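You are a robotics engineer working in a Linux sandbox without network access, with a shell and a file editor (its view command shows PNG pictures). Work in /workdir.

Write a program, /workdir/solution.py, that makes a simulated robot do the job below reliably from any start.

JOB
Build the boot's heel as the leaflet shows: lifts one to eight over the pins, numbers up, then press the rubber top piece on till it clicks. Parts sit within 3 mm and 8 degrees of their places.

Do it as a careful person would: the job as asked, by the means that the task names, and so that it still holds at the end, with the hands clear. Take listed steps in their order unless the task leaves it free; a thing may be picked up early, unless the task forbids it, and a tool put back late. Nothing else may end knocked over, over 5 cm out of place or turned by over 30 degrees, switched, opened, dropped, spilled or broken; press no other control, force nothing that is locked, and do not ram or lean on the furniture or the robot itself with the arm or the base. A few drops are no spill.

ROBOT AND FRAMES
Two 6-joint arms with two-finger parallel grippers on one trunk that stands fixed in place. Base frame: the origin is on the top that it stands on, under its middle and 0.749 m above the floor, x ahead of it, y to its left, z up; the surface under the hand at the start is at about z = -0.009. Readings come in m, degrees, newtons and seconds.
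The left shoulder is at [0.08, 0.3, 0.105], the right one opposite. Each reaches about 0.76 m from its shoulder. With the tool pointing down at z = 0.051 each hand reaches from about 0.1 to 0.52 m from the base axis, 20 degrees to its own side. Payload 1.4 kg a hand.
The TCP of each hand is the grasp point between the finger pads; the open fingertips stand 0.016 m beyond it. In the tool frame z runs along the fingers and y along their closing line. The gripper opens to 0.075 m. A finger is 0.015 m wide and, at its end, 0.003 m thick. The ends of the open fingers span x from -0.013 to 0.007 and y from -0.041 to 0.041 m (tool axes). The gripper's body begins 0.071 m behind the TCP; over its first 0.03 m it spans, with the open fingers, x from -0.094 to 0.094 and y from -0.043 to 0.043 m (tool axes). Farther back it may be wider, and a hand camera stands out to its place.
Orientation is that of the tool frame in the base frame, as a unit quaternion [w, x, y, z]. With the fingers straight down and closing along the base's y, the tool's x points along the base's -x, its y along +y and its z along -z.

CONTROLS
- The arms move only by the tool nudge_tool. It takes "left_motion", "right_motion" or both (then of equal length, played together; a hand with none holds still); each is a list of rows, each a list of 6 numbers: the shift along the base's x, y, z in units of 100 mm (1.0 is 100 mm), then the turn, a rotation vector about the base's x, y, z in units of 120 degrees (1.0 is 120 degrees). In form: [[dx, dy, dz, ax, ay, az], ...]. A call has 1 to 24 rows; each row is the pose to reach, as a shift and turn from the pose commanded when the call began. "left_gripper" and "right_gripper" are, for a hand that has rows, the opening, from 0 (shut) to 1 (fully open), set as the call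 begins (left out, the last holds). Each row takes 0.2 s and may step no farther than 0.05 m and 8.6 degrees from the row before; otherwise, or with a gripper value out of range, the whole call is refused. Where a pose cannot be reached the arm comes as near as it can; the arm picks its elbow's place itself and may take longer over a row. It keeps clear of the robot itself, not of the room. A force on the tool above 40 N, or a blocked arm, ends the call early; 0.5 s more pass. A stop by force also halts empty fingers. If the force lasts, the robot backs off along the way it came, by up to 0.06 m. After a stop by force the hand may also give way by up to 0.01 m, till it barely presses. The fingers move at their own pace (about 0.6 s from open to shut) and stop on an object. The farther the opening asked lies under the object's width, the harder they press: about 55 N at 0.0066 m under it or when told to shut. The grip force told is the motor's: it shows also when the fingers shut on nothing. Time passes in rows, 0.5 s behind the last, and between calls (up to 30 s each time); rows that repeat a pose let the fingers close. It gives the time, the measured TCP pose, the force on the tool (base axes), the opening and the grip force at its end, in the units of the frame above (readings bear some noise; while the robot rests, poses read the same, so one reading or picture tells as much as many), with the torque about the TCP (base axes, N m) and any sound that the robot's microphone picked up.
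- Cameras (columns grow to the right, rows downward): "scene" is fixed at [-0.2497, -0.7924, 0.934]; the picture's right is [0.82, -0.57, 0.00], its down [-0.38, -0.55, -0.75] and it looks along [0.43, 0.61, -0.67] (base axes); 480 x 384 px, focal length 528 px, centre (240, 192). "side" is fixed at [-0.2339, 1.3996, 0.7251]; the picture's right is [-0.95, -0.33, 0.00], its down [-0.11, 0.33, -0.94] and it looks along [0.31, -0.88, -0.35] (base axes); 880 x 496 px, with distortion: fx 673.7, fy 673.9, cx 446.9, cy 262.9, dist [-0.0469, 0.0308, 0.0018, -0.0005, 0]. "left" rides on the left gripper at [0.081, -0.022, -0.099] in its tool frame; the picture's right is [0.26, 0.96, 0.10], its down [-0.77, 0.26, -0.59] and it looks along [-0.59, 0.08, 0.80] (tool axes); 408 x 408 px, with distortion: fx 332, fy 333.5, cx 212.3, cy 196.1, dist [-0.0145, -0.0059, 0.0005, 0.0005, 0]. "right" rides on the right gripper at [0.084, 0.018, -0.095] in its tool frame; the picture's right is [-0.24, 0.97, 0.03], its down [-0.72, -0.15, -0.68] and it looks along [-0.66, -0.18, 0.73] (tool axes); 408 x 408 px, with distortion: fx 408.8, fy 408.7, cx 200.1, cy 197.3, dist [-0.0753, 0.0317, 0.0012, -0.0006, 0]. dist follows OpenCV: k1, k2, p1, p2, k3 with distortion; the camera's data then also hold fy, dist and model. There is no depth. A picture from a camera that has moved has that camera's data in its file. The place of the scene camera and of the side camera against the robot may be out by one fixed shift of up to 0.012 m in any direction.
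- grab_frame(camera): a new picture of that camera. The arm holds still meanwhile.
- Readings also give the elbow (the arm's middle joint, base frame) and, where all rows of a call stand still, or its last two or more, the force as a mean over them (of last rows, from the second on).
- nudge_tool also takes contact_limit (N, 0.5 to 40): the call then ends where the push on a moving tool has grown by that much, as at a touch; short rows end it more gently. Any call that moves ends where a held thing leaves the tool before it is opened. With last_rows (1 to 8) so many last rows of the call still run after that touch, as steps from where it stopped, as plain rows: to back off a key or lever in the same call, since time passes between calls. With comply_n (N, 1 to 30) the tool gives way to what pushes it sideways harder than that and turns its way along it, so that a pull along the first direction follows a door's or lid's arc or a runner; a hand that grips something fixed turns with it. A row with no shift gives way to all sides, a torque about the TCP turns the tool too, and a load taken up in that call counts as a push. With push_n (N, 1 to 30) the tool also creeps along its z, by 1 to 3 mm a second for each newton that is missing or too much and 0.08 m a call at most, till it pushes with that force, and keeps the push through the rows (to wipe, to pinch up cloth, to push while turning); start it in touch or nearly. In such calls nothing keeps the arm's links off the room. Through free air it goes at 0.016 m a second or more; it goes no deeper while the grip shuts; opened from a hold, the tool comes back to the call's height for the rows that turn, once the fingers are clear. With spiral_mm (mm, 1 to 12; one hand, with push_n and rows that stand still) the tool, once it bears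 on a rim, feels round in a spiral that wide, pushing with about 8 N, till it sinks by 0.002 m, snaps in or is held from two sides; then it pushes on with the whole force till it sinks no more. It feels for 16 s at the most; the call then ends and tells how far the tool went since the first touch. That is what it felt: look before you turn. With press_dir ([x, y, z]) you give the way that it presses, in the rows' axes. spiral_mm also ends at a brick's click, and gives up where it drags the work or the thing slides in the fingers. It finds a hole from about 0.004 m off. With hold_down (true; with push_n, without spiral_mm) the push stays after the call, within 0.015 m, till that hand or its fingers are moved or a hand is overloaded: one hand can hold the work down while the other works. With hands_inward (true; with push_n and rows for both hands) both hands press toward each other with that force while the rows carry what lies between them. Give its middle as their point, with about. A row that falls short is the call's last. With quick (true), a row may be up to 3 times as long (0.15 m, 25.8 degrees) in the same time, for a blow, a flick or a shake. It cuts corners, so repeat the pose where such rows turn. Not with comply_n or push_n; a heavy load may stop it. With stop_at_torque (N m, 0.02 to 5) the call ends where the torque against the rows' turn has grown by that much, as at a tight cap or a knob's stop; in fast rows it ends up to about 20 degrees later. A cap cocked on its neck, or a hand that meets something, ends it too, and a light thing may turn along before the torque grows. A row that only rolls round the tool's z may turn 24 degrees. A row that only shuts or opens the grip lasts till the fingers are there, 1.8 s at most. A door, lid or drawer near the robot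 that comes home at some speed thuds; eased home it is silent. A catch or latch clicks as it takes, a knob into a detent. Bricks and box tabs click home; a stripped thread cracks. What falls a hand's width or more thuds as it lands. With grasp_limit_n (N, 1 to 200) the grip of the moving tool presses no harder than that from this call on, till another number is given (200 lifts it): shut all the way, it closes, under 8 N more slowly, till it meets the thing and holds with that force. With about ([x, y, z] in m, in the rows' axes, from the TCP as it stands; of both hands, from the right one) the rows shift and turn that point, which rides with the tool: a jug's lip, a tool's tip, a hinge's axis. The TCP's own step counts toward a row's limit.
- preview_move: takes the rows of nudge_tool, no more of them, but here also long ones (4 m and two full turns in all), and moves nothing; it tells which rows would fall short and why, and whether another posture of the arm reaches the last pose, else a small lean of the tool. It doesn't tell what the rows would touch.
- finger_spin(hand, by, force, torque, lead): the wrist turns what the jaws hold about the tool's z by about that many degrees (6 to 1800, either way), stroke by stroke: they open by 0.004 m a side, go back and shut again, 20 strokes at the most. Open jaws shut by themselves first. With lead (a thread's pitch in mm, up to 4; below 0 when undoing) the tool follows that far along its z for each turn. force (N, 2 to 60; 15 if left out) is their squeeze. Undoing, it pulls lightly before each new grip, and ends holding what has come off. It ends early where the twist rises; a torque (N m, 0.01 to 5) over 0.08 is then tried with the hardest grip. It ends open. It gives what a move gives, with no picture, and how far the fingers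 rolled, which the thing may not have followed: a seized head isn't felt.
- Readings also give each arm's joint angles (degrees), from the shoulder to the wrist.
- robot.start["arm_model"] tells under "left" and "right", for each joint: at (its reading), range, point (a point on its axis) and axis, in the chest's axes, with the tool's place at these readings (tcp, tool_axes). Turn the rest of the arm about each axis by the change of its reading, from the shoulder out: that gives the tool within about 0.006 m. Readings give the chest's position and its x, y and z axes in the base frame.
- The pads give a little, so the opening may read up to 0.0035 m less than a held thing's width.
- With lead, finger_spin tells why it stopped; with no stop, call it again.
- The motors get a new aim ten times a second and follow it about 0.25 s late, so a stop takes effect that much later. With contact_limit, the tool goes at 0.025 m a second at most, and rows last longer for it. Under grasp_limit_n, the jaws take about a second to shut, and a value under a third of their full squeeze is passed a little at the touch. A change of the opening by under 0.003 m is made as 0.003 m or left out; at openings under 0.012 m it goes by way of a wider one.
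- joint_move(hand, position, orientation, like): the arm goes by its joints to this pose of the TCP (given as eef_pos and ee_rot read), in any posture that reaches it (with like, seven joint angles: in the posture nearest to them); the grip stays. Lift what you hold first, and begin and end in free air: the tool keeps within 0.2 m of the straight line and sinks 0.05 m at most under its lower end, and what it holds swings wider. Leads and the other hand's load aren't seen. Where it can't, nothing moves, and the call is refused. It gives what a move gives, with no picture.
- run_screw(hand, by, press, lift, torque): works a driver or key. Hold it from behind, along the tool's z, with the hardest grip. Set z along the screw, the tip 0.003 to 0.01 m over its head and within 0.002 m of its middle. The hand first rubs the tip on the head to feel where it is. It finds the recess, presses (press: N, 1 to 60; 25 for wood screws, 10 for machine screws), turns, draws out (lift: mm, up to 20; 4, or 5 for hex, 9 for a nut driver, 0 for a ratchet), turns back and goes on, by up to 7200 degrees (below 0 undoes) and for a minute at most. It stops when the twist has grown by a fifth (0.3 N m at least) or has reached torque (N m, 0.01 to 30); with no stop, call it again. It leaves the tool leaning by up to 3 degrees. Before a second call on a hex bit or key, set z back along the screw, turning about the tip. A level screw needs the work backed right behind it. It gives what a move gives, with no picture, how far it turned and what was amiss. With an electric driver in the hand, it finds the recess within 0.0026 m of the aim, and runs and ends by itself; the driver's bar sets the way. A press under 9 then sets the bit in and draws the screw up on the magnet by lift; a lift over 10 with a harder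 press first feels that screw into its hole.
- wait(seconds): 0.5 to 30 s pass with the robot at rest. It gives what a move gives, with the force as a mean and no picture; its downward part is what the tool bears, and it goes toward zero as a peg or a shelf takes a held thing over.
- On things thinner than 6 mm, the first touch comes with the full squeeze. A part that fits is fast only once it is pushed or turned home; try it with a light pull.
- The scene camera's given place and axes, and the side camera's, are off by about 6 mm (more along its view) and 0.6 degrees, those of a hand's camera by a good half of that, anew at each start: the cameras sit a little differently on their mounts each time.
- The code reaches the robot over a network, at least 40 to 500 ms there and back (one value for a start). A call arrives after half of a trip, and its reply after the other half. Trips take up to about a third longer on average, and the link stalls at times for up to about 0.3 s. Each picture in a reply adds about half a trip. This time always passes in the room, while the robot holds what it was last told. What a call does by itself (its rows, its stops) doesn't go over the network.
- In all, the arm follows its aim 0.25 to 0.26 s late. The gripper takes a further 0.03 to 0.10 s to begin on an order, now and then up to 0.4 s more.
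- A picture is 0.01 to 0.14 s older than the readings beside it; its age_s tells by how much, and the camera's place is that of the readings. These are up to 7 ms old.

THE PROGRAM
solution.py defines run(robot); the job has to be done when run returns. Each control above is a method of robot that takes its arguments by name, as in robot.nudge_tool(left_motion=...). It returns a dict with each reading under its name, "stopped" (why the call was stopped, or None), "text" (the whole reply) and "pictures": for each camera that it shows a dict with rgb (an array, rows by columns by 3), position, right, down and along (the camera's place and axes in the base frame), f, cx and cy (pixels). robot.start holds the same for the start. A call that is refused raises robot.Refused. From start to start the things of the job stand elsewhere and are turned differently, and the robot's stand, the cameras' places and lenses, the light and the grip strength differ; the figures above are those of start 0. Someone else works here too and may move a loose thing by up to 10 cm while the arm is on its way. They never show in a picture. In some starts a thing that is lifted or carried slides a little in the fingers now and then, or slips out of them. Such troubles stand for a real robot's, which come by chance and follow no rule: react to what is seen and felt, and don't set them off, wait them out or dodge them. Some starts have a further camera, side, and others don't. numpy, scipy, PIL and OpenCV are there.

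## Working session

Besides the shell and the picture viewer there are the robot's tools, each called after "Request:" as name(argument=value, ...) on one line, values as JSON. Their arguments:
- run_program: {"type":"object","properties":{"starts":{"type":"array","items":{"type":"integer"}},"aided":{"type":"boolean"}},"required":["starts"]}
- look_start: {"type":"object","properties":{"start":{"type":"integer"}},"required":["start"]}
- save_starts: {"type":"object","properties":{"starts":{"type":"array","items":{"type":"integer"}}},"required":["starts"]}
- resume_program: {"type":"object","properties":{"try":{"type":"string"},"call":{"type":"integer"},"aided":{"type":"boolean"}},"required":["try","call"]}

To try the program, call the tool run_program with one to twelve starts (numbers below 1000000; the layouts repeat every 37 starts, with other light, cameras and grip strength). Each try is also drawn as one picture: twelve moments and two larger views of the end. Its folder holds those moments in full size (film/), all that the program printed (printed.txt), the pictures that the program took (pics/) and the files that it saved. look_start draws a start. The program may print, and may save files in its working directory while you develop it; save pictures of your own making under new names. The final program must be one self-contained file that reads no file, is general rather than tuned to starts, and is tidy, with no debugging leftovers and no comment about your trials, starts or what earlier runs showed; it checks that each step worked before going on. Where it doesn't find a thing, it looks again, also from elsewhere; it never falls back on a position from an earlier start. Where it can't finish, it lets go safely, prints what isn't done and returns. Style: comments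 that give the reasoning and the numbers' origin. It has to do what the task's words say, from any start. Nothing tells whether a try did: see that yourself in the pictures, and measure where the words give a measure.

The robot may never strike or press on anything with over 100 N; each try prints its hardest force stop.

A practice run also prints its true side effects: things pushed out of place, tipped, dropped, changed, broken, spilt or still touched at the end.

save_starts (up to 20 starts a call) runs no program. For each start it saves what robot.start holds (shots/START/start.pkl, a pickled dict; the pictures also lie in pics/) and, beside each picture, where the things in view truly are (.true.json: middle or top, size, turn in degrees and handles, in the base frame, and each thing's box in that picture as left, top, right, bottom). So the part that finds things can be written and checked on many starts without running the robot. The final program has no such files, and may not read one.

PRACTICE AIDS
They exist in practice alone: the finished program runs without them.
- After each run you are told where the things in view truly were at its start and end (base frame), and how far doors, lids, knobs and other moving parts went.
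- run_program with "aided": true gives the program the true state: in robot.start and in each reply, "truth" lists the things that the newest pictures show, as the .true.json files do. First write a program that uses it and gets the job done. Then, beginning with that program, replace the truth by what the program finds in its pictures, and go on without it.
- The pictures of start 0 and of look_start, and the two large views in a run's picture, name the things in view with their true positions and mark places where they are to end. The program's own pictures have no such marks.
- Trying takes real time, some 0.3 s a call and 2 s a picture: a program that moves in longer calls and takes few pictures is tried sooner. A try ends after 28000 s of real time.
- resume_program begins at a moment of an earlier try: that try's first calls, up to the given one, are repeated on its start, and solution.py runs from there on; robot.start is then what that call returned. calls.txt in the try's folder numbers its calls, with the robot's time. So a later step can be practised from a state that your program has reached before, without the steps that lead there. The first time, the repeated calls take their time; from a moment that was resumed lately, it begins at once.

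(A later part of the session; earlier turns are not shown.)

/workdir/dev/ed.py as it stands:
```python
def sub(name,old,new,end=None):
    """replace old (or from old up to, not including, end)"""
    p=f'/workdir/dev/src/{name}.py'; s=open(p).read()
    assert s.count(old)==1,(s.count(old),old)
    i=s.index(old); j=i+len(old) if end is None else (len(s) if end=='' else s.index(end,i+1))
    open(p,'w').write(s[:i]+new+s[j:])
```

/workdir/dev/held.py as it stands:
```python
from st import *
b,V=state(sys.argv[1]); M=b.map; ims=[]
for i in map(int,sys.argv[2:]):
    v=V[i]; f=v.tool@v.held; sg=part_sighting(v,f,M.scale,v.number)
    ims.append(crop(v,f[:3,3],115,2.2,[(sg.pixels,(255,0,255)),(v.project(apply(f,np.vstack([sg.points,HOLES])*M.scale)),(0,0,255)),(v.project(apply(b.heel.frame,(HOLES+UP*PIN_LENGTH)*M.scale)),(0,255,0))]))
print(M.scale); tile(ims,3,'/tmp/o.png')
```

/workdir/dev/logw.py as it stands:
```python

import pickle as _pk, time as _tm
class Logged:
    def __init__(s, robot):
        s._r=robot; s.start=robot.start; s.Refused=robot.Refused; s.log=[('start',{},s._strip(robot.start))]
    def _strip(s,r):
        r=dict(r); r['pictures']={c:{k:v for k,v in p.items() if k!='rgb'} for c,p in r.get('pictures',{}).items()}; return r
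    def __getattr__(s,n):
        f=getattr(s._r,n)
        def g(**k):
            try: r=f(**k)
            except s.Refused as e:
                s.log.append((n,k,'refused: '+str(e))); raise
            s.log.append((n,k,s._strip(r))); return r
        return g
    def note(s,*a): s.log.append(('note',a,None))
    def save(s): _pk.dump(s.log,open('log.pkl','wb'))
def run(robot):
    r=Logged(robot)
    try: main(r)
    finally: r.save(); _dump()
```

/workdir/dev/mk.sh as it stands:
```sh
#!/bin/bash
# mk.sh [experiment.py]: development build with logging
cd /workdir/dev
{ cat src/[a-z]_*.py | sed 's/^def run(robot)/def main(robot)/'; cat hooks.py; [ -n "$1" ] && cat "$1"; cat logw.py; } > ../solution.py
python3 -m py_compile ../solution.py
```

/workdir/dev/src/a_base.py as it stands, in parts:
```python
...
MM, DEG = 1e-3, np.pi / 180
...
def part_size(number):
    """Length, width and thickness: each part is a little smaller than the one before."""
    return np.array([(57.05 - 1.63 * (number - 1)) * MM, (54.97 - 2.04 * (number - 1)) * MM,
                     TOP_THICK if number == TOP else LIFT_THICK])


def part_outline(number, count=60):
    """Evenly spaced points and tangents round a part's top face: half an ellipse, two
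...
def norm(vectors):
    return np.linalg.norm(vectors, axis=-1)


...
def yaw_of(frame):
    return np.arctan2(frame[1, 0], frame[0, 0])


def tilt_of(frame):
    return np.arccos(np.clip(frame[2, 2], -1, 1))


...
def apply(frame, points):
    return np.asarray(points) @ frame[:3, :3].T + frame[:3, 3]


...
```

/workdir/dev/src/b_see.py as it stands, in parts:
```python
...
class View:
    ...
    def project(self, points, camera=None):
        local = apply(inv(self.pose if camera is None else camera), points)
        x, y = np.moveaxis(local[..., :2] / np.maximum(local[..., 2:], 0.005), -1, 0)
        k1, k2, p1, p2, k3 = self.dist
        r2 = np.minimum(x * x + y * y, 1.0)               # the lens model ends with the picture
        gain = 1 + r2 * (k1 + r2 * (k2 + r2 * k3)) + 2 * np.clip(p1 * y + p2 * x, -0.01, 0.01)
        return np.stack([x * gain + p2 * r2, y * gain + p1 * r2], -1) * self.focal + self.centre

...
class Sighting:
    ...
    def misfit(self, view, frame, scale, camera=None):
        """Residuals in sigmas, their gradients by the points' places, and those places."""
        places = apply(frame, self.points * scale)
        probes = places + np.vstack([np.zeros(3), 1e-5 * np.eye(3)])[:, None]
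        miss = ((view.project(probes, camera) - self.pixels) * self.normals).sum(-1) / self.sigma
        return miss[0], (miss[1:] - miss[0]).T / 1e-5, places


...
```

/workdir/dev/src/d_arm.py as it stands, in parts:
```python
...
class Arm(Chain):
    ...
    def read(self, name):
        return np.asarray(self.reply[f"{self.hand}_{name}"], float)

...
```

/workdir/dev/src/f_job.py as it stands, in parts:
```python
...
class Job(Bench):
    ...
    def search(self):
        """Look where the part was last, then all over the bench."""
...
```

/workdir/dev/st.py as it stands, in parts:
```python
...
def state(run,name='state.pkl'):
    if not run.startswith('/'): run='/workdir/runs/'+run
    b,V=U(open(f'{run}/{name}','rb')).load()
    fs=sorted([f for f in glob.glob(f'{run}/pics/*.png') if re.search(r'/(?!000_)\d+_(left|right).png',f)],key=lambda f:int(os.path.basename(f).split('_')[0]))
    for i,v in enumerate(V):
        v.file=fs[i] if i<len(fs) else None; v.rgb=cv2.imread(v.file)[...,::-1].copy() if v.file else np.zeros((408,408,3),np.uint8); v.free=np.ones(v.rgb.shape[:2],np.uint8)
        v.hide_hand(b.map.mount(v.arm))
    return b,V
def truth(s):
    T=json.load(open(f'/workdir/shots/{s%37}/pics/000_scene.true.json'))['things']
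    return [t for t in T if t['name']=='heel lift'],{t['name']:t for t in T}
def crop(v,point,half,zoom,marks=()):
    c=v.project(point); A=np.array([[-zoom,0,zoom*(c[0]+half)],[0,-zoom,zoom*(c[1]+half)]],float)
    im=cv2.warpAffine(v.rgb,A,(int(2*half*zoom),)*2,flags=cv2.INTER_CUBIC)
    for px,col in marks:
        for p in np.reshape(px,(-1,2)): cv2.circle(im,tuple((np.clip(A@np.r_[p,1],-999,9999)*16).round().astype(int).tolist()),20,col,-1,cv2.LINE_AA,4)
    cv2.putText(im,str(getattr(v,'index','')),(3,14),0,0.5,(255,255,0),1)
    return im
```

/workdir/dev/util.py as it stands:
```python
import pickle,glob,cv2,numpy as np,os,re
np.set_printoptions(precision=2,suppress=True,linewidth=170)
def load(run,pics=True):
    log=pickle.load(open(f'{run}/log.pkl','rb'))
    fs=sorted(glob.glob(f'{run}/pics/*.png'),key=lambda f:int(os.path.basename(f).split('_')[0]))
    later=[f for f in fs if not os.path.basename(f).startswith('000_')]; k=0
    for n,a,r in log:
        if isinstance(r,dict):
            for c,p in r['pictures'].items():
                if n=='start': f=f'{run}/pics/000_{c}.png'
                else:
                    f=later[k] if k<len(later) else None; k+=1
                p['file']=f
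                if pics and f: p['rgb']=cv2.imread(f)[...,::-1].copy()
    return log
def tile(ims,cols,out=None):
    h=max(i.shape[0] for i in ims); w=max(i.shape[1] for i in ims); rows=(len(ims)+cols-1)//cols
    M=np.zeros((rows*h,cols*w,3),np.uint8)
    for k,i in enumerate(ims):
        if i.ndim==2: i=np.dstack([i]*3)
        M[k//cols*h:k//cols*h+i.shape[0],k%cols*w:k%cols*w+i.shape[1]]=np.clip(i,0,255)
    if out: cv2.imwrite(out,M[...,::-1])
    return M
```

Request:
run_program(starts=[0,14,21])

```text
start 0: the program crashed; ended at 178 s after 90 calls; force stops 0; side effects: heel lift is still touched; picture: runs/013_start0/film.png
truly, at the start (base frame, m): heel lift middle [0.218, -0.31, 0.011], turned 93.0 degrees; heel lift middle [0.338, 0.285, 0.011], turned 59.0 degrees; heel lift middle [0.321, -0.249, 0.011], turned -119.0 degrees; heel lift middle [0.303, 0.211, 0.011], turned 60.0 degrees; heel lift middle [0.378, 0.176, 0.011], turned 69.0 degrees; heel lift middle [0.293, -0.335, 0.011], turned -110.0 degrees; heel lift middle [0.411, 0.256, 0.011], turned 55.0 degrees; heel lift middle [0.234, -0.238, 0.011], turned 54.0 degrees; rubber top piece middle [0.153, 0.173, -0.004], turned 57.0 degrees; ribbed board middle [0.362, 0.234, 0.0], turned -111.0 degrees; ribbed board middle [0.265, -0.286, 0.0], turned -103.0 degrees; sneaker middle [0.55, -0.458, 0.038], turned 57.0 degrees; heel leaflet middle [0.568, -0.099, 0.122], turned -113.0 degrees; sealed cement tin middle [0.795, 0.199, 0.058], turned 54.0 degrees
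truly, at the end (base frame, m): heel lift middle [0.217, -0.311, 0.011], turned 93.0 degrees; heel lift middle [0.338, 0.285, 0.011], turned 59.0 degrees; heel lift middle [0.303, 0.211, 0.011], turned 60.0 degrees; heel lift middle [0.378, 0.176, 0.011], turned 69.0 degrees; heel lift middle [0.293, -0.335, 0.011], turned -110.0 degrees; heel lift middle [0.411, 0.256, 0.011], turned 55.0 degrees; heel lift middle [0.234, -0.238, 0.011], turned 54.0 degrees; rubber top piece middle [0.153, 0.173, -0.004], turned 57.0 degrees; ribbed board middle [0.265, -0.286, 0.0], turned -103.0 degrees; sneaker middle [0.55, -0.458, 0.038], turned 57.0 degrees; heel leaflet middle [0.568, -0.099, 0.122], turned -113.0 degrees; ribbed board middle [0.362, 0.234, 0.0], turned -111.0 degrees
Traceback (most recent call last):
  File "solution.py", line 1479, in run
    try: main(r)
         ~~~~^^^
  File "solution.py", line 1405, in main
    job.put_on(number)
    ~~~~~~~~~~^^^^^^^^
  File "solution.py", line 1385, in put_on
    self.take(grasp)
    ~~~~~~~~~^^^^^^^
  File "solution.py", line 1424, in g
    try: r=f(self,*a,**k)
           ~^^^^^^^^^^^^^
  File "solution.py", line 1227, in take
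    if abs(arm.read("width") + PAD_GIVE - grasp.opening) > 3 * MM:
                               ^^^^^^^^
NameError: name 'PAD_GIVE' is not defined

start 14: the program crashed; ended at 169 s after 85 calls; force stops 0; side effects: heel lift is still touched; picture: runs/013_start14/film.png
truly, at the start (base frame, m): heel lift middle [0.41, -0.395, 0.019], turned 174.0 degrees; heel lift middle [0.078, 0.085, 0.019], turned 145.0 degrees; heel lift middle [0.199, 0.084, 0.019], turned 121.0 degrees; heel lift middle [0.133, 0.027, 0.019], turned -23.0 degrees; heel lift middle [0.362, -0.286, 0.019], turned -10.0 degrees; heel lift middle [0.44, -0.317, 0.019], turned -35.0 degrees; heel lift middle [0.334, -0.369, 0.019], turned 154.0 degrees; heel lift middle [0.145, 0.149, 0.019], turned -56.0 degrees; rubber top piece middle [0.016, -0.171, 0.003], turned 171.0 degrees; ribbed board middle [0.383, -0.342, 0.008], turned -24.0 degrees; sealed cement tin middle [0.333, 0.487, 0.059], turned 86.0 degrees; heel leaflet middle [0.514, 0.142, 0.134], turned -46.0 degrees; ribbed board middle [0.14, 0.083, 0.008], turned -48.0 degrees
truly, at the end (base frame, m): heel lift middle [0.41, -0.395, 0.019], turned 174.0 degrees; heel lift middle [0.078, 0.085, 0.019], turned 145.0 degrees; heel lift middle [0.199, 0.084, 0.019], turned 121.0 degrees; heel lift middle [0.133, 0.027, 0.019], turned -23.0 degrees; heel lift middle [0.362, -0.286, 0.019], turned -10.0 degrees; heel lift middle [0.44, -0.317, 0.019], turned -35.0 degrees; heel lift middle [0.334, -0.369, 0.019], turned 154.0 degrees; heel lift middle [0.145, 0.149, 0.019], turned -56.0 degrees; rubber top piece middle [0.016, -0.171, 0.003], turned 171.0 degrees; ribbed board middle [0.383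, -0.342, 0.008], turned -24.0 degrees; sealed cement tin middle [0.333, 0.487, 0.059], turned 86.0 degrees
Traceback (most recent call last):
  File "solution.py", line 1479, in run
    try: main(r)
         ~~~~^^^
  File "solution.py", line 1405, in main
    job.put_on(number)
    ~~~~~~~~~~^^^^^^^^
  File "solution.py", line 1385, in put_on
    self.take(grasp)
    ~~~~~~~~~^^^^^^^
  File "solution.py", line 1424, in g
    try: r=f(self,*a,**k)
           ~^^^^^^^^^^^^^
  File "solution.py", line 1227, in take
    if abs(arm.read("width") + PAD_GIVE - grasp.opening) > 3 * MM:
                               ^^^^^^^^
NameError: name 'PAD_GIVE' is not defined

start 21: the program crashed; ended at 162 s after 91 calls; force stops 0; side effects: heel lift is still touched; picture: runs/013_start21/film.png
truly, at the start (base frame, m): heel lift middle [0.201, -0.093, 0.009], turned 46.0 degrees; heel lift middle [0.236, 0.403, 0.009], turned 91.0 degrees; heel lift middle [0.243, 0.489, 0.009], turned 82.0 degrees; heel lift middle [0.312, -0.053, 0.009], turned 44.0 degrees; heel lift middle [0.326, 0.404, 0.009], turned -121.0 degrees; heel lift middle [0.281, -0.141, 0.009], turned 72.0 degrees; heel lift middle [0.233, -0.019, 0.009], turned -136.0 degrees; heel lift middle [0.329, 0.488, 0.009], turned -102.0 degrees; rubber top piece middle [0.46, 0.638, -0.005], turned 160.0 degrees; sneaker middle [0.568, -0.307, 0.037], turned 106.0 degrees; ribbed board middle [0.282, 0.447, -0.001], turned -94.0 degrees; ribbed board middle [0.257, -0.079, -0.001], turned -114.0 degrees
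truly, at the end (base frame, m): heel lift middle [0.199, -0.092, 0.009], turned 46.0 degrees; heel lift middle [0.236, 0.403, 0.009], turned 91.0 degrees; heel lift middle [0.243, 0.489, 0.009], turned 82.0 degrees; heel lift middle [0.312, -0.053, 0.009], turned 44.0 degrees; heel lift middle [0.326, 0.404, 0.009], turned -121.0 degrees; heel lift middle [0.281, -0.141, 0.009], turned 72.0 degrees; heel lift middle [0.233, -0.019, 0.009], turned -136.0 degrees; heel lift middle [0.329, 0.488, 0.009], turned -102.0 degrees; rubber top piece middle [0.46, 0.638, -0.005], turned 160.0 degrees; ribbed board middle [0.257, -0.079, -0.001], turned -114.0 degrees; ribbed board middle [0.282, 0.447, -0.001], turned -94.0 degrees; heel leaflet middle [0.599, 0.123, 0.133], turned -94.0 degrees
Traceback (most recent call last):
  File "solution.py", line 1479, in run
    try: main(r)
         ~~~~^^^
  File "solution.py", line 1405, in main
    job.put_on(number)
    ~~~~~~~~~~^^^^^^^^
  File "solution.py", line 1385, in put_on
    self.take(grasp)
    ~~~~~~~~~^^^^^^^
  File "solution.py", line 1424, in g
    try: r=f(self,*a,**k)
           ~^^^^^^^^^^^^^
  File "solution.py", line 1227, in take
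    if abs(arm.read("width") + PAD_GIVE - grasp.opening) > 3 * MM:
                               ^^^^^^^^
NameError: name 'PAD_GIVE' is not defined
```

```bash
cd /workdir/dev && cat > lint.py <<'E'
import dis,builtins,types,glob,re
src=''.join(open(f).read() for f in sorted(glob.glob('/workdir/dev/src/[a-z]_*.py')))
g={}; code=compile(src,'s','exec'); exec(code,g)
def walk(c):
    for i in dis.get_instructions(c):
        if i.opname=='LOAD_GLOBAL' and i.argval not in g and not hasattr(builtins,i.argval): print('UNDEFINED',i.argval,'in',c.co_name)
    for k in c.co_consts:
        if isinstance(k,types.CodeType): walk(k)
walk(code)
for a in set(re.findall(r'\b(?:self|arm|job|view)\.(\w+)',src)):
    if not re.search(r'def %s\(|\.%s\b[^=\n(]*[^=!<>]= |^    %s\b.* = |for self\.%s'%(a,a,a,a),src,re.M): print('ATTR?',a)
for n in set(re.findall(r'def (\w+)\(',src))|{k for k in g if k.isupper()}:
    if len(re.findall(r'\b%s\b'%n,src))<2 and not n.startswith('__'): print('UNUSED',n)
E
echo 'python3 lint.py' >> mk.sh
python3 - <<'E'
from ed import sub
sub('a_base','''OPEN = 75 * MM
''','''OPEN = 75 * MM
PAD_GIVE = 1.8 * MM                       # a full grip reads this much less than the part's width
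''')
E
./mk.sh
```

```text
UNUSED tilt_of
```

Request:
run_program(starts=[0,14,21])

```text
start 0: the program ran to its end; ended at 962 s after 415 calls; force stops 0; side effects: none; picture: runs/014_start0/film.png
truly, at the start (base frame, m): heel lift middle [0.218, -0.31, 0.011], turned 93.0 degrees; heel lift middle [0.338, 0.285, 0.011], turned 59.0 degrees; heel lift middle [0.321, -0.249, 0.011], turned -119.0 degrees; heel lift middle [0.303, 0.211, 0.011], turned 60.0 degrees; heel lift middle [0.378, 0.176, 0.011], turned 69.0 degrees; heel lift middle [0.293, -0.335, 0.011], turned -110.0 degrees; heel lift middle [0.411, 0.256, 0.011], turned 55.0 degrees; heel lift middle [0.234, -0.238, 0.011], turned 54.0 degrees; rubber top piece middle [0.153, 0.173, -0.004], turned 57.0 degrees; ribbed board middle [0.362, 0.234, 0.0], turned -111.0 degrees; ribbed board middle [0.265, -0.286, 0.0], turned -103.0 degrees; sneaker middle [0.55, -0.458, 0.038], turned 57.0 degrees; heel leaflet middle [0.568, -0.099, 0.122], turned -113.0 degrees; sealed cement tin middle [0.795, 0.199, 0.058], turned 54.0 degrees
truly, at the end (base frame, m): heel lift middle [0.312, 0.033, 0.115], turned -102.0 degrees; heel lift middle [0.312, 0.033, 0.121], turned -102.0 degrees; heel lift middle [0.312, 0.032, 0.127], turned -101.0 degrees; heel lift middle [0.312, 0.031, 0.132], turned -100.0 degrees; heel lift middle [0.312, 0.03, 0.138], turned -102.0 degrees; heel lift middle [0.312, 0.029, 0.144], turned -101.0 degrees; heel lift middle [0.312, 0.029, 0.149], turned -101.0 degrees; heel lift middle [0.311, 0.028, 0.155], turned -100.0 degrees; rubber top piece middle [0.311, 0.027, 0.163], turned -100.0 degrees; ribbed board middle [0.362, 0.234,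 0.0], turned -111.0 degrees; ribbed board middle [0.265, -0.286, 0.0], turned -103.0 degrees; sneaker middle [0.55, -0.458, 0.038], turned 57.0 degrees
Part 9: the fingers did not shut on its edges.
The heel is built: eight lifts, and the top piece has clicked home.

start 14: the program ran to its end; ended at 644 s after 312 calls; force stops 0; side effects: none; picture: runs/014_start14/film.png
truly, at the start (base frame, m): heel lift middle [0.41, -0.395, 0.019], turned 174.0 degrees; heel lift middle [0.078, 0.085, 0.019], turned 145.0 degrees; heel lift middle [0.199, 0.084, 0.019], turned 121.0 degrees; heel lift middle [0.133, 0.027, 0.019], turned -23.0 degrees; heel lift middle [0.362, -0.286, 0.019], turned -10.0 degrees; heel lift middle [0.44, -0.317, 0.019], turned -35.0 degrees; heel lift middle [0.334, -0.369, 0.019], turned 154.0 degrees; heel lift middle [0.145, 0.149, 0.019], turned -56.0 degrees; rubber top piece middle [0.016, -0.171, 0.003], turned 171.0 degrees; ribbed board middle [0.383, -0.342, 0.008], turned -24.0 degrees; sealed cement tin middle [0.333, 0.487, 0.059], turned 86.0 degrees; heel leaflet middle [0.514, 0.142, 0.134], turned -46.0 degrees; ribbed board middle [0.14, 0.083, 0.008], turned -48.0 degrees
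truly, at the end (base frame, m): heel lift middle [0.214, -0.021, 0.121], turned -47.0 degrees; heel lift middle [0.201, -0.03, 0.147], turned -46.0 degrees; heel lift middle [0.199, 0.084, 0.019], turned 121.0 degrees; heel lift middle [0.133, 0.027, 0.019], turned -23.0 degrees; heel lift middle [0.362, -0.286, 0.019], turned -10.0 degrees; heel lift middle [0.44, -0.317, 0.019], turned -35.0 degrees; heel lift middle [0.334, -0.369, 0.019], turned 154.0 degrees; heel lift middle [0.145, 0.149, 0.019], turned -56.0 degrees; rubber top piece middle [0.016, -0.171, 0.003], turned 171.0 degrees; ribbed board middle [0.14, 0.083, 0.008], turned -48.0 degrees
Not done: parts 2 to 9 are not on the heel; it is nowhere to be seen.

start 21: the program ran to its end; ended at 564 s after 270 calls; force stops 0; side effects: none; picture: runs/014_start21/film.png
truly, at the start (base frame, m): heel lift middle [0.201, -0.093, 0.009], turned 46.0 degrees; heel lift middle [0.236, 0.403, 0.009], turned 91.0 degrees; heel lift middle [0.243, 0.489, 0.009], turned 82.0 degrees; heel lift middle [0.312, -0.053, 0.009], turned 44.0 degrees; heel lift middle [0.326, 0.404, 0.009], turned -121.0 degrees; heel lift middle [0.281, -0.141, 0.009], turned 72.0 degrees; heel lift middle [0.233, -0.019, 0.009], turned -136.0 degrees; heel lift middle [0.329, 0.488, 0.009], turned -102.0 degrees; rubber top piece middle [0.46, 0.638, -0.005], turned 160.0 degrees; sneaker middle [0.568, -0.307, 0.037], turned 106.0 degrees; ribbed board middle [0.282, 0.447, -0.001], turned -94.0 degrees; ribbed board middle [0.257, -0.079, -0.001], turned -114.0 degrees
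truly, at the end (base frame, m): heel lift middle [0.356, 0.256, 0.116], turned -102.0 degrees; heel lift middle [0.232, 0.416, 0.009], turned -31.0 degrees; heel lift middle [0.245, 0.493, 0.009], turned 81.0 degrees; heel lift middle [0.328, 0.409, 0.009], turned -121.0 degrees; heel lift middle [0.284, -0.138, 0.009], turned 71.0 degrees; heel lift middle [0.236, -0.016, 0.009], turned -136.0 degrees; heel lift middle [0.331, 0.492, 0.009], turned -102.0 degrees; rubber top piece middle [0.46, 0.638, -0.005], turned 160.0 degrees; ribbed board middle [0.284, 0.452, -0.001], turned -95.0 degrees
Part 2: it has moved.
Part 2: it has moved.
Part 2: it has moved.
Part 2: it has moved.
Part 2: it has moved.
Part 2: it has moved.
Part 2: it has moved.
Part 2: it has moved.
Part 2: it has moved.
Not done: parts 2 to 9 are not on the heel; ten attempts have failed.
```

```bash
cd /workdir/runs; cat 014_start0/trace.txt | grep -v "held.*sup 0.[89].* w [0-9.]*  F" | tail -52; for s in 14 21; do echo == $s; cat 014_start$s/trace.txt | head -24; done
```

```text
  PRESS (8,) {'spiral_mm': 4} [  2.    1.2 -35.8] F [0 0 1] 8 (right hand): it sank and bears again, or is held from two side [' [0.0013, 0.0018, -0.0363]']
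  v56 held [-2.4 -0.5  1. ] [1 0 0] sup 0.89 w 48.6 heel [-1.7  0.7 19.3] [1 2 0] F [0 0 1]
  v57 home True  | 3: [-0.2  0.7 -0.5] [ 0  0 -1] sup 0.81 | 4: [-1.3  0.6  0. ] [ 0  0 -1] sup 0.54
4 left 0 24 op 48.1 at [298 212  22] tilt 0  t 368 cpu 15
  v61 held [-1.1  0.3  0.6] [1 0 0] sup 0.95 w 46.5 heel [ 0.3 -0.3 59.9] [0 0 0] F [ 5 -3  3]
  v62 held [-1.   0.2  0.4] [1 0 0] sup 0.91 w 46.5 heel [ 1.4 -0.4 43.4] [0 0 0] F [ 4 -3  3]
  v63 home True  | 4: [ 0.1 -0.1  0. ] [0 0 0] sup 0.94 | 5: [-0.2  1.  -1.4] [ 1  0 -5] sup 0.57
5 left 180 -12 op 46.1 at [373 177  22] tilt 0  t 428 cpu 17
  v67 held [-0.9  0.2 -0.2] [0 2 0] sup 0.83 w 44.4 heel [-0.  -0.1 60.9] [0 0 0] F [ 5 -3  3]
  v68 held [-0.9  0.2 -0.2] [0 2 0] sup 0.82 w 44.4 heel [-0.2 -0.2 60.9] [0 0 0] F [ 4 -2  3]
  PRESS (8,) {'spiral_mm': 4} [ -2.4  -1.2 -31.1] F [-2  6 11]  [' [-0.0002, 0.0001, 0.0007]']
  v69 held [-0.5  0.3 -0.1] [1 0 1] sup 0.89 w 44.4 heel [ 2.1 -1.7 30.6] [ 5 -1  0] F [-2  6 11]
  v70 home True  | 5: [ 0.2  0.  -0.8] [ 0  0 -1] sup 0.93 | 6: [ 0.4 -1.5 -1.5] [-1  0 -1] sup 0.89
6 right 180 24 op 44.1 at [ 288 -338   22] tilt 0  t 503 cpu 19
  v74 held [-3.4 -0.7  0.3] [-1  0  0] sup 0.95 w 43.0 heel [-0.5 -0.5 60.1] [0 0 0] F [4 3 4]
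  v75 held [-3.4 -0.7  0.3] [-1  0  0] sup 0.97 w 43.0 heel [-1.3 -1.8 55.3] [1 2 0] F [3 2 6]
  !! send stopped in row 8 (right hand): it sank and bears again, or is held from two sides; the commanded pose is now the measured one (after v75)
  PRESS (8,) {'spiral_mm': 4} [  1.6   0.7 -17.3] F [ 0 -1  1] 8 (right hand): it sank and bears again, or is held from two side [' [0.0014, 0.0004, -0.0178]']
  v76 held [-3.2 -0.4  0. ] [0 1 0] sup 0.95 w 43.0 heel [-1.7 -0.2 38.1] [2 2 0] F [ 0 -1  1]
  v77 home True  | 6: [-0.1  0.8 -0.4] [-1  0  0] sup 0.90 | 7: [-1.1  0.6 -0.6] [ 0  0 -1] sup 0.65
7 left 0 24 op 42.1 at [405 256  22] tilt 0  t 565 cpu 21
  v81 held [-0.4  0.5  1.1] [-1  1  1] sup 0.95 w 40.6 heel [ 2.2 -0.3 58.4] [1 0 0] F [ 1  1 -2]
  v82 held [-0.5  0.6  1.2] [-1  1  1] sup 0.93 w 40.6 heel [ 6.1  8.7 62.1] [ 2 -1  0] F [ 6 -4  4]
  v83 held [-0.7  0.6  1.2] [0 2 1] sup 0.94 w 40.6 heel [ 5.8  4.2 61. ] [1 0 0] F [ 4 -2  2]
  v84 held [-0.9  0.7  1.2] [0 3 0] sup 0.94 w 40.6 heel [ 0.9 -0.  60.2] [0 0 0] F [ 3 -2  2]
  v85 held [-0.4  0.5  0.5] [0 3 1] sup 0.90 w 40.6 heel [ 1.7 -0.1 42.4] [ 0  0 -1] F [ 6 -3  3]
  v86 home True  | 7: [ 0.1  0.1 -0.1] [ 0  0 -1] sup 0.85 | 8: [-0.7 -0.4 -1.6] [ 0  0 -5] sup 0.44
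8 right -90 12 op 45.0 at [ 231 -239   22] tilt 0 REST [ 231 -239   15] t 680 cpu 25
8 right 180 24 op 40.1 at [ 230 -240   22] tilt 0  t 733 cpu 27
  v94 held [ 0.3 -0.2  0.5] [0 0 0] sup 0.98 w 38.5 heel [-0.5 -1.3 59.7] [0 0 0] F [4 3 3]
  v95 held [ 0.2 -0.3  0.6] [0 0 0] sup 0.99 w 38.5 heel [-0.1 -0.5 60.2] [0 0 0] F [5 4 3]
  v96 held [ 0.2 -0.3  0.6] [0 0 0] sup 1.00 w 38.5 heel [-0.1 -0.6 47.8] [0 0 0] F [5 6 5]
  v97 home True  | 8: [-0.2  0.1 -0.3] [-1  0  1] sup 0.95 | 9: [-0.4  0.4 -0.6] [ 0  0 -4] sup 0.57
9 left 180 -12 op 38.1 at [146 171   8] tilt 0  t 789 cpu 31
  !! take the fingers did not shut on its edges (after v99)
  search -> v100
9 left 180 -12 op 38.1 at [148 169   8] tilt 0  t 834 cpu 33
  v104 held [1.5 0.3 0.2] [ 0 -1  0] sup 0.91 w 36.7 heel [ 2.3 -0.  68. ] [ 0 -6  0] F [ 5 -1  3]
  v105 held [ 3.2  0.2 -0.7] [ 1 -3  1] sup 0.88 w 36.7 heel [ 2.2 -2.3 60.8] [0 3 0] F [ 5 -1  3]
  v106 held [ 3.   0.1 -0.6] [ 1 -4  1] sup 0.82 w 36.7 heel [ 0.5 -1.5 60.8] [ 0  0 -1] F [ 4 -1  4]
  v107 held [ 3.1 -0.  -0.6] [ 0 -4  1] sup 0.83 w 36.7 heel [-0.5 -1.6 61.2] [-1  1  0] F [5 0 5]
  v108 held [ 3.  -0.  -0.6] [ 0 -4  1] sup 0.84 w 36.7 heel [-0.3 -1.8 61. ] [-1  0  0] F [ 4 -1  7]
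  PRESS (8,) {} [ 0.2 -0.6 -0.5] F [ 4  1 10]  []
  v109 held [ 1.7 -0.1  0. ] [-2 -1  1] sup 0.84 w 36.7 heel [-0.4 -1.7 59.3] [-1 -4 -1] F [ 4  1 10]
  PRESS (16,) {} [ 0.1 -1.5 -5.2] F [ 2  4 15]  []
  v110 held [ 1.2  0.1 -0.1] [-1  0  0] sup 0.95 w 36.7 heel [ 0.9 -0.9 54.6] [ 1 -6  0] F [ 2  4 15]
   ['heard: snap'] t 949.4
  PRESS (24,) {} [-0.4  0.  -2.7] F [ 3  9 21]  ['heard: snap']
  v111 held [ 0.9  0.2 -0.4] [-2 -5  0] sup 0.92 w 36.7 heel [ 0.6 -1.3 52.2] [ 1 -4  1] F [ 3  9 21]
  PRESS (30,) {} [-0.6  0.5 -5.9] F [ 4 11 30]  []
  v112 held [ 0.9  0.2 -0.4] [-2 -7  0] sup 0.92 w 37.1 heel [ 0.4 -1.9 46.2] [ 0 -4  1] F [ 4 11 30]
  v113 home True  | 9: [-0.1 -0.1  0.5] [0 0 1] sup 0.97
== 14
1 right 90 18 op 54.9 at [ 416 -389   21] tilt 0  t 143 cpu 8
  v34 held [-1.9 -0.5  3. ] [0 0 0] sup 0.84 w 54.2  F [-1  1 -3]
  v35 held [-2.3 -0.6  3.4] [0 0 0] sup 0.85 w 54.2 heel [ 0.1  0.6 58.7] [-1  0  0] F [3 4 3]
  v36 held [-2.3 -0.5  3.2] [0 0 0] sup 0.85 w 54.2 heel [-2.  -0.2 53.5] [1 0 0] F [2 2 9]
  !! send stopped in row 8 (right hand): it sank and bears again, or is held from two sides; the commanded pose is now the measured one (after v36)
  PRESS (8,) {'spiral_mm': 4} [  2.   -1.5 -48. ] F [-1  0  0] 8 (right hand): it sank and bears again, or is held from two side ['[0.0022, -0.0007, -0.0479]']
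  v37 held [-1.8 -0.2  2.9] [0 0 0] sup 0.74 w 54.2 heel [-0.1  0.3  5.7] [ 3  0 -1] F [-1  0  0]
  v38 home True  | 1: [-0.  -0.  -0.2] [ 0  0 -1] sup 0.89 | 2: [-2.5 -1.  -2.4] [ 0  0 -1] sup 0.89
2 left 180 -12 op 51.0 at [81 89 22] tilt 0 REST [81 89 19] t 210 cpu 10
  v41 held [-1.9  0.4  0.5] [0 3 0] sup 0.86 w 49.8  F [ 1  2 -3]
2 left 0 18 op 50.9 at [80 89 22] tilt 0  t 263 cpu 11
  v45 held [-0.4  0.4  1.3] [-1  0  0] sup 0.92 w 49.8  F [ 0  0 -4]
  v46 held [-0.6  0.5  1.6] [-1 -1  0] sup 0.86 w 49.8 heel [ 0.2 -0.1 59. ] [0 0 0] F [ 5 -9  5]
  v47 held [-0.7  0.5  1.7] [-1 -1  0] sup 0.84 w 49.8 heel [ 0.5 -0.3 59. ] [0 0 0] F [ 2 -4  3]
  v48 held [-0.9  0.6  2.1] [-1 -1  0] sup 0.88 w 49.8 heel [ 0.1  0.1 59.2] [0 0 0] F [ 4 -5  3]
  v49 held [-0.7  0.5  1.8] [ 0 -1  0] sup 0.87 w 49.8 heel [-1.7 -0.5 51.3] [-1 -2  0] F [ 2 -4  7]
  PRESS (8,) {'spiral_mm': 4} [-1.5 -1.8 -1.5] F [ 0  1 12]  [' [0.0004, -0.0012, 0.0001]']
  v50 held [-1.4  0.9  2.8] [-1  0  0] sup 0.85 w 49.8 heel [ 0.3 -2.3 49.5] [ 0 -4  1] F [ 0  1 12]
  v51 held [-0.8  0.6  1.8] [0 0 0] sup 0.89 w 49.8 heel [-1.1 -0.3 58.1] [-1  0 -1] F [ 3 -4  3]
  v52 held [-0.7  0.6  1.4] [0 1 1] sup 0.89 w 49.8 heel [-1.9  0.  49.2] [-1 -1 -1] F [ 3 -6  8]
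  PRESS (8,) {'spiral_mm': 4} [-1.  -0.9 -0.3] F [ 1 -2 15]  ['ch: [0.0001, -0.0009, 0.0]']
  v53 held [-1.   0.7  2. ] [0 1 0] sup 0.86 w 49.8 heel [-0.5 -0.7 49.1] [-1 -4 -1] F [ 1 -2 15]
  v54 home False  | 2: [-1.8  0.1 -1.9] [ 0  0 -6] sup 0.38 | 3: [-0.9 -1.4  0.4] [0 0 3] sup 0.23
  v55 home False  | 2: [-0.5  1.5 -2.5] [0 0 4] sup 0.47 | 3: [-0.7  0.1 -0.1] [0 0 0] sup 0.43
== 21
1 right 0 0 op 54.7 at [200 -90  22] tilt 0 REST [200 -90  13] t 123 cpu 10
  v34 held [ 1.  -0.7  0.8] [0 0 0] sup 0.96 w 52.8  F [ 0  0 -4]
1 left 90 12 op 56.6 at [202 -88  22] tilt 0  t 167 cpu 11
  v38 held [-0.   0.6 -2.4] [-2 -1 -2] sup 0.89 w 55.7  F [ 0  2 -3]
  v39 held [ 0.7  0.5 -4. ] [-1  0  0] sup 0.92 w 55.7 heel [ 1.  -1.1 63.2] [-2 -1 -1] F [ 8 -2  5]
  v40 held [ 0.7  0.5 -4. ] [-1  0  0] sup 0.89 w 55.7 heel [ 0.2  0.  62.1] [0 0 0] F [3 0 1]
  v41 held [ 0.8  0.4 -4.2] [0 0 0] sup 0.90 w 55.7 heel [-0.  -0.8 54.9] [ 2  0 -1] F [4 2 8]
  PRESS (8,) {'spiral_mm': 4} [ 0.3 -0.6 -1.2] F [-4  1  7]  ['[0.0002, -0.0005, -0.0004]']
  v42 held [-0.1  0.4 -2.6] [-1 -1 -1] sup 0.90 w 55.7 heel [ 0.4  0.8 53. ] [8 1 1] F [-4  1  7]
  v43 held [ 0.7  0.5 -4.2] [0 0 0] sup 0.92 w 55.7 heel [ 1.5 -0.3 61.8] [-2 -1 -1] F [4 1 2]
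  v44 held [ 0.8  0.5 -4.3] [0 0 0] sup 0.89 w 55.7 heel [ 1.8 -1.  60.6] [0 0 0] F [6 0 3]
  v45 held [ 0.8  0.4 -4.4] [0 0 0] sup 0.91 w 55.7 heel [ 1.2 -0.2 60.1] [0 0 0] F [4 0 3]
  v46 held [ 0.8  0.5 -4.6] [ 0 -1  0] sup 0.93 w 55.7 heel [ 0.5 -0.8 59.6] [0 0 0] F [4 0 3]
  v47 held [ 0.9  0.5 -4.6] [ 0 -1  0] sup 0.93 w 55.7 heel [ 0.6 -1.3 54.6] [2 0 0] F [3 0 9]
  PRESS (8,) {'spiral_mm': 4} [ 0.4  0.1 -0.3] F [ 0  0 10]  ['ch: [0.0004, -0.0005, 0.0]']
  v48 held [-0.1  0.5 -2.8] [-2 -2 -1] sup 0.90 w 55.7 heel [ 0.5  0.7 52.9] [7 1 1] F [ 0  0 10]
  v49 held [ 0.7  0.5 -4.4] [ 0 -1  0] sup 0.92 w 55.7 heel [ 0.2 -1.2 62. ] [-1 -1 -1] F [5 0 2]
  v50 held [ 0.9  0.5 -4.7] [ 0 -1  0] sup 0.92 w 55.7 heel [-0.4 -0.7 60.9] [0 0 0] F [4 1 3]
  v51 held [ 0.9  0.4 -4.9] [ 0 -2  0] sup 0.92 w 55.7 heel [ 1.2 -1.1 59.5] [0 0 0] F [5 1 2]
  v52 held [ 0.9  0.5 -4.9] [ 0 -2  0] sup 0.93 w 55.7 heel [ 0.5  0.  59.4] [0 0 0] F [3 1 3]
  v53 held [ 0.9  0.5 -4.9] [ 0 -2  0] sup 0.92 w 55.7 heel [ 0.1  1.1 41.3] [1 0 0] F [ 5 -1  2]
  v54 home True  | 1: [ 0.3 -0.1 -0.4] [0 0 0] sup 0.89 | 2: [-1.9  0.9 -1.7] [0 0 0] sup 0.86
2 left 0 0 op 52.6 at [234 409  22] tilt 0 REST [234 409  13] t 395 cpu 16
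  v57 held [-0.7  0.7  0.2] [ 0 -1 -1] sup 0.86 w 50.7  F [ 4  1 -3]
```

```bash
cd /workdir/dev; export OMP_NUM_THREADS=1; rm -f /tmp/o.png; python3 held.py 014_start14 48 49 50 52 53 54; sed -n '25,34p' ../runs/014_start21/trace.txt
```

```text
0.9613643432738271
2 left 90 12 op 55.1 at [233 411  22] tilt 0  t 437 cpu 17
  !! take it has moved (after v60)
2 left 180 0 op 52.6 at [233 410  22] tilt 0 REST [233 410  13] t 458 cpu 19
  !! take it has moved (after v61)
2 left 90 12 op 55.0 at [233 410  22] tilt 0  t 467 cpu 20
  !! take it has moved (after v63)
2 left 180 0 op 52.5 at [234 410  22] tilt 0 REST [234 410  13] t 485 cpu 22
  !! take it has moved (after v64)
2 left 90 12 op 55.0 at [234 410  22] tilt 0  t 494 cpu 23
  !! take it has moved (after v66)
```

View /tmp/o.png

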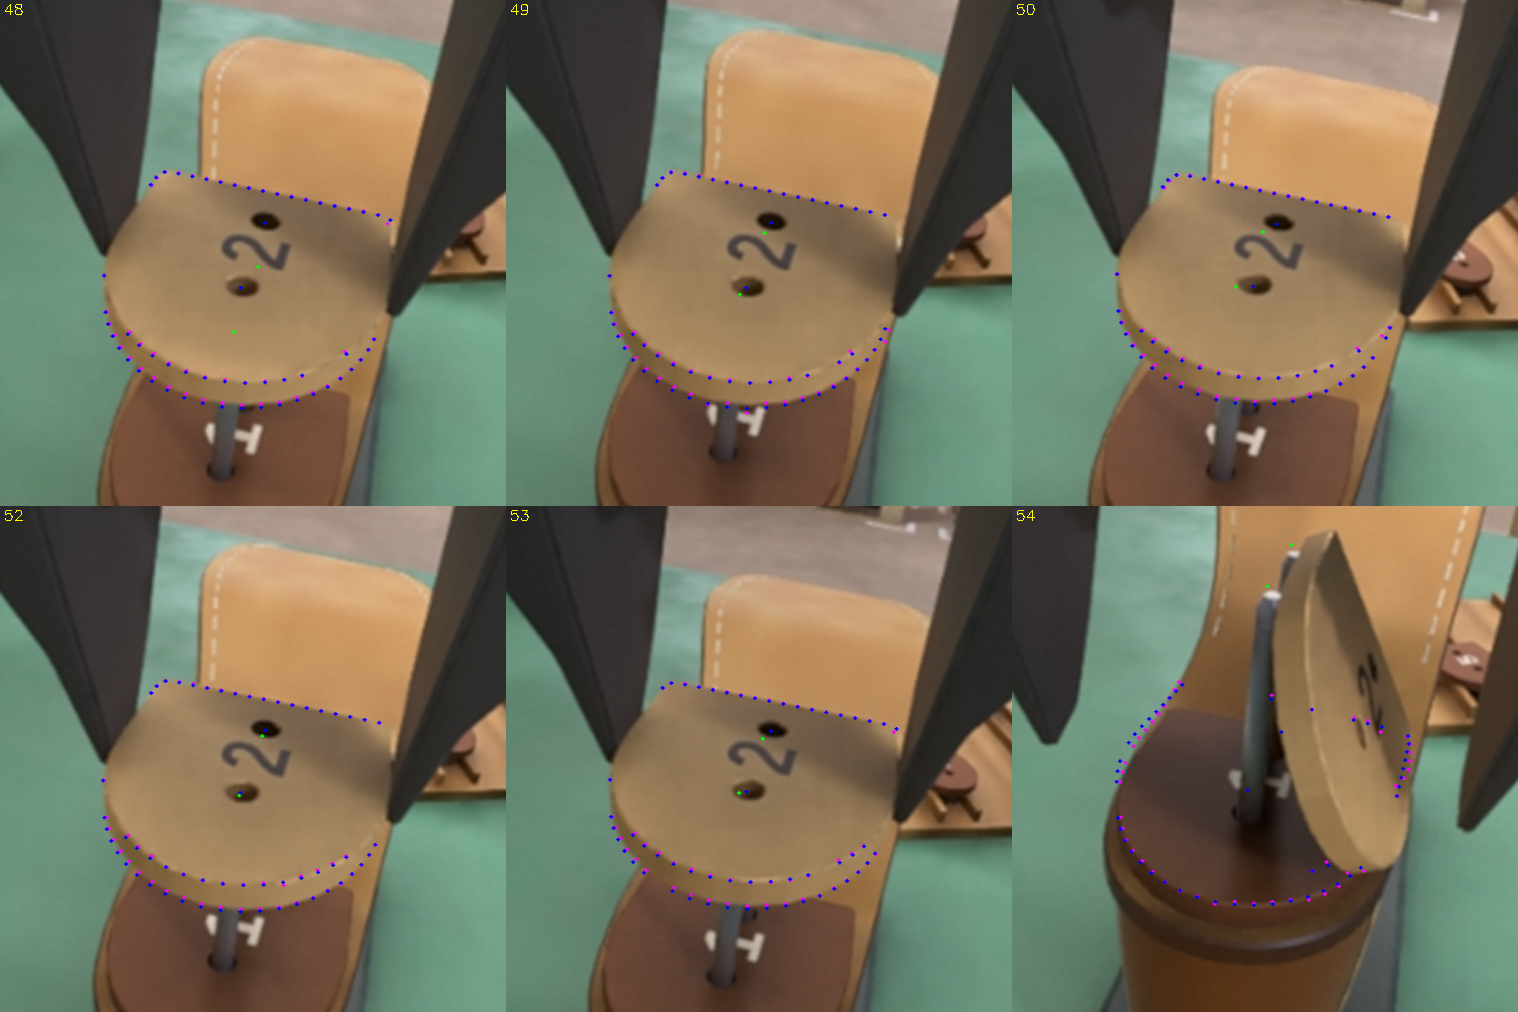

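```bash
cd /workdir/dev; export OMP_NUM_THREADS=1; python3 - <<'E'
from st import *
for s in (0,14,21):
    L,T=truth(s); print(L[1], T['rubber top piece'])
    print([round(max(l['size'][:2])/part_size(i+1)[0],3) for i,l in enumerate(L)], state('014_start%d'%s)[0].map.scale)
log=load('/workdir/runs/014_start14',False)
for i,(n,a,r) in enumerate(log):
    if 'spiral_mm' in a: print(i,r['time_s']-log[i-1][2]['time_s'],r['stopped'],[l for l in r['text'].split('\n') if l[:4] not in('left','righ','ches','time')])
E
```

```text
{'name': 'heel lift', 'centre': [0.338, 0.285, 0.011], 'size': [0.055, 0.052, 0.006], 'yaw': 59.0, 'tilt': 0, 'foot_top_z': [0.008, 0.014], 'box': [183, 139, 201, 152]} {'name': 'rubber top piece', 'centre': [0.153, 0.173, -0.004], 'size': [0.043, 0.038, 0.009], 'yaw': 57.0, 'tilt': 0, 'foot_top_z': [-0.009, 0.0], 'box': [147, 188, 162, 202]}
[np.float64(0.982), np.float64(0.992), np.float64(0.985), np.float64(0.997), np.float64(0.99), np.float64(0.982), np.float64(0.994), np.float64(0.986)] 0.9871743594069855
{'name': 'heel lift', 'centre': [0.078, 0.085, 0.019], 'size': [0.053, 0.051, 0.006], 'yaw': 145.0, 'tilt': 0, 'foot_top_z': [0.016, 0.022], 'box': [200, 290, 226, 314]} {'name': 'rubber top piece', 'centre': [0.016, -0.171, 0.003], 'size': [0.042, 0.037, 0.008], 'yaw': 171.0, 'tilt': 0, 'foot_top_z': [-0.001, 0.008], 'box': [321, 276, 341, 294]}
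[np.float64(0.964), np.float64(0.956), np.float64(0.967), np.float64(0.959), np.float64(0.97), np.float64(0.961), np.float64(0.973), np.float64(0.964)] 0.9613643432738271
{'name': 'heel lift', 'centre': [0.236, 0.403, 0.009], 'size': [0.055, 0.052, 0.006], 'yaw': 91.0, 'tilt': 0, 'foot_top_z': [0.006, 0.012], 'box': [180, 172, 205, 188]} {'name': 'rubber top piece', 'centre': [0.46, 0.638, -0.005], 'size': [0.044, 0.038, 0.009], 'yaw': 160.0, 'tilt': 0, 'foot_top_z': [-0.009, 0.0], 'box': [199, 115, 215, 125]}
[np.float64(0.999), np.float64(0.992), np.float64(0.985), np.float64(0.997), np.float64(0.99), np.float64(0.982), np.float64(0.994), np.float64(0.986)] 0.9916291055129061Traceback (most recent call last):
  File "<stdin>", line 7, in <module>
KeyError: 'time_s'
```

```bash
cd /workdir/dev; export OMP_NUM_THREADS=1; rm -f /tmp/o.png; python3 - <<'E'
from st import *
for s in (0,14,21):
  log=load('/workdir/runs/014_start%d'%s,False); t=0
  for i,(n,a,r) in enumerate(log):
    if 'spiral_mm' in a: print(s,i,round(r['time_s']-t,1),(r['stopped'] or '')[28:60],[l[-30:] for l in r['text'].split('\n') if l[:4] not in('left','righ','ches','time','stop')])
    t=r.get('time_s',t)
b,V=state('014_start21'); M=b.map
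ims=[]
for i in (58,59,60,61,62,63):
    v=V[i]; mk_=[]
    for t,sg in v.sightings:
        if norm(t.frame[:2,3]-[0.234,0.41])<0.02:
            print(i,len(sg.points),t.frame[:3,3]/MM,round(yaw_of(t.frame)/DEG),round(tilt_of(t.frame)/DEG,1),np.abs(sg.misfit(v,t.frame,M.scale)[0]).mean().round(1),id(t)%1000)
            mk_+=[(sg.pixels,(255,0,255)),(v.project(apply(t.frame,part_outline(2)[0]*M.scale)),(0,0,255))]
    ims.append(crop(v,np.array([0.234,0.41,0.012]),100,1.6,mk_))
tile(ims,3,'/tmp/o.png')
E
```

```text
0 117 7.5 ): it sank and bears again, or i ['uch: [0.0008, 0.0026, -0.0501]']
0 167 7.9 ): it sank and bears again, or i ['uch: [0.0013, 0.0018, -0.0363]']
0 219 20.7  ['uch: [-0.0002, 0.0001, 0.0007]']
0 245 4.1 ): it sank and bears again, or i ['uch: [0.0014, 0.0004, -0.0178]']
14 94 19.2 ): it sank and bears again, or i ['ch: [0.0022, -0.0007, -0.0479]']
14 147 18.0  ['uch: [0.0004, -0.0012, 0.0001]']
14 160 18.0  [' touch: [0.0001, -0.0009, 0.0]']
21 120 17.3  ['ch: [0.0002, -0.0005, -0.0004]']
21 154 17.0  [' touch: [0.0004, -0.0005, 0.0]']
58 4 [234.09 409.26  13.69] -32 0.0 0.4 336
59 4 [234.09 409.26  13.69] -32 0.0 0.4 336
60 4 [234.36 409.41  13.47] 148 0.0 0.3 112
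61 4 [234.14 409.32  13.65] -32 0.0 0.1 232
62 4 [234.14 409.32  13.65] -32 0.0 0.3 232
63 4 [234.42 409.45  13.42] 148 0.0 0.5 872
```

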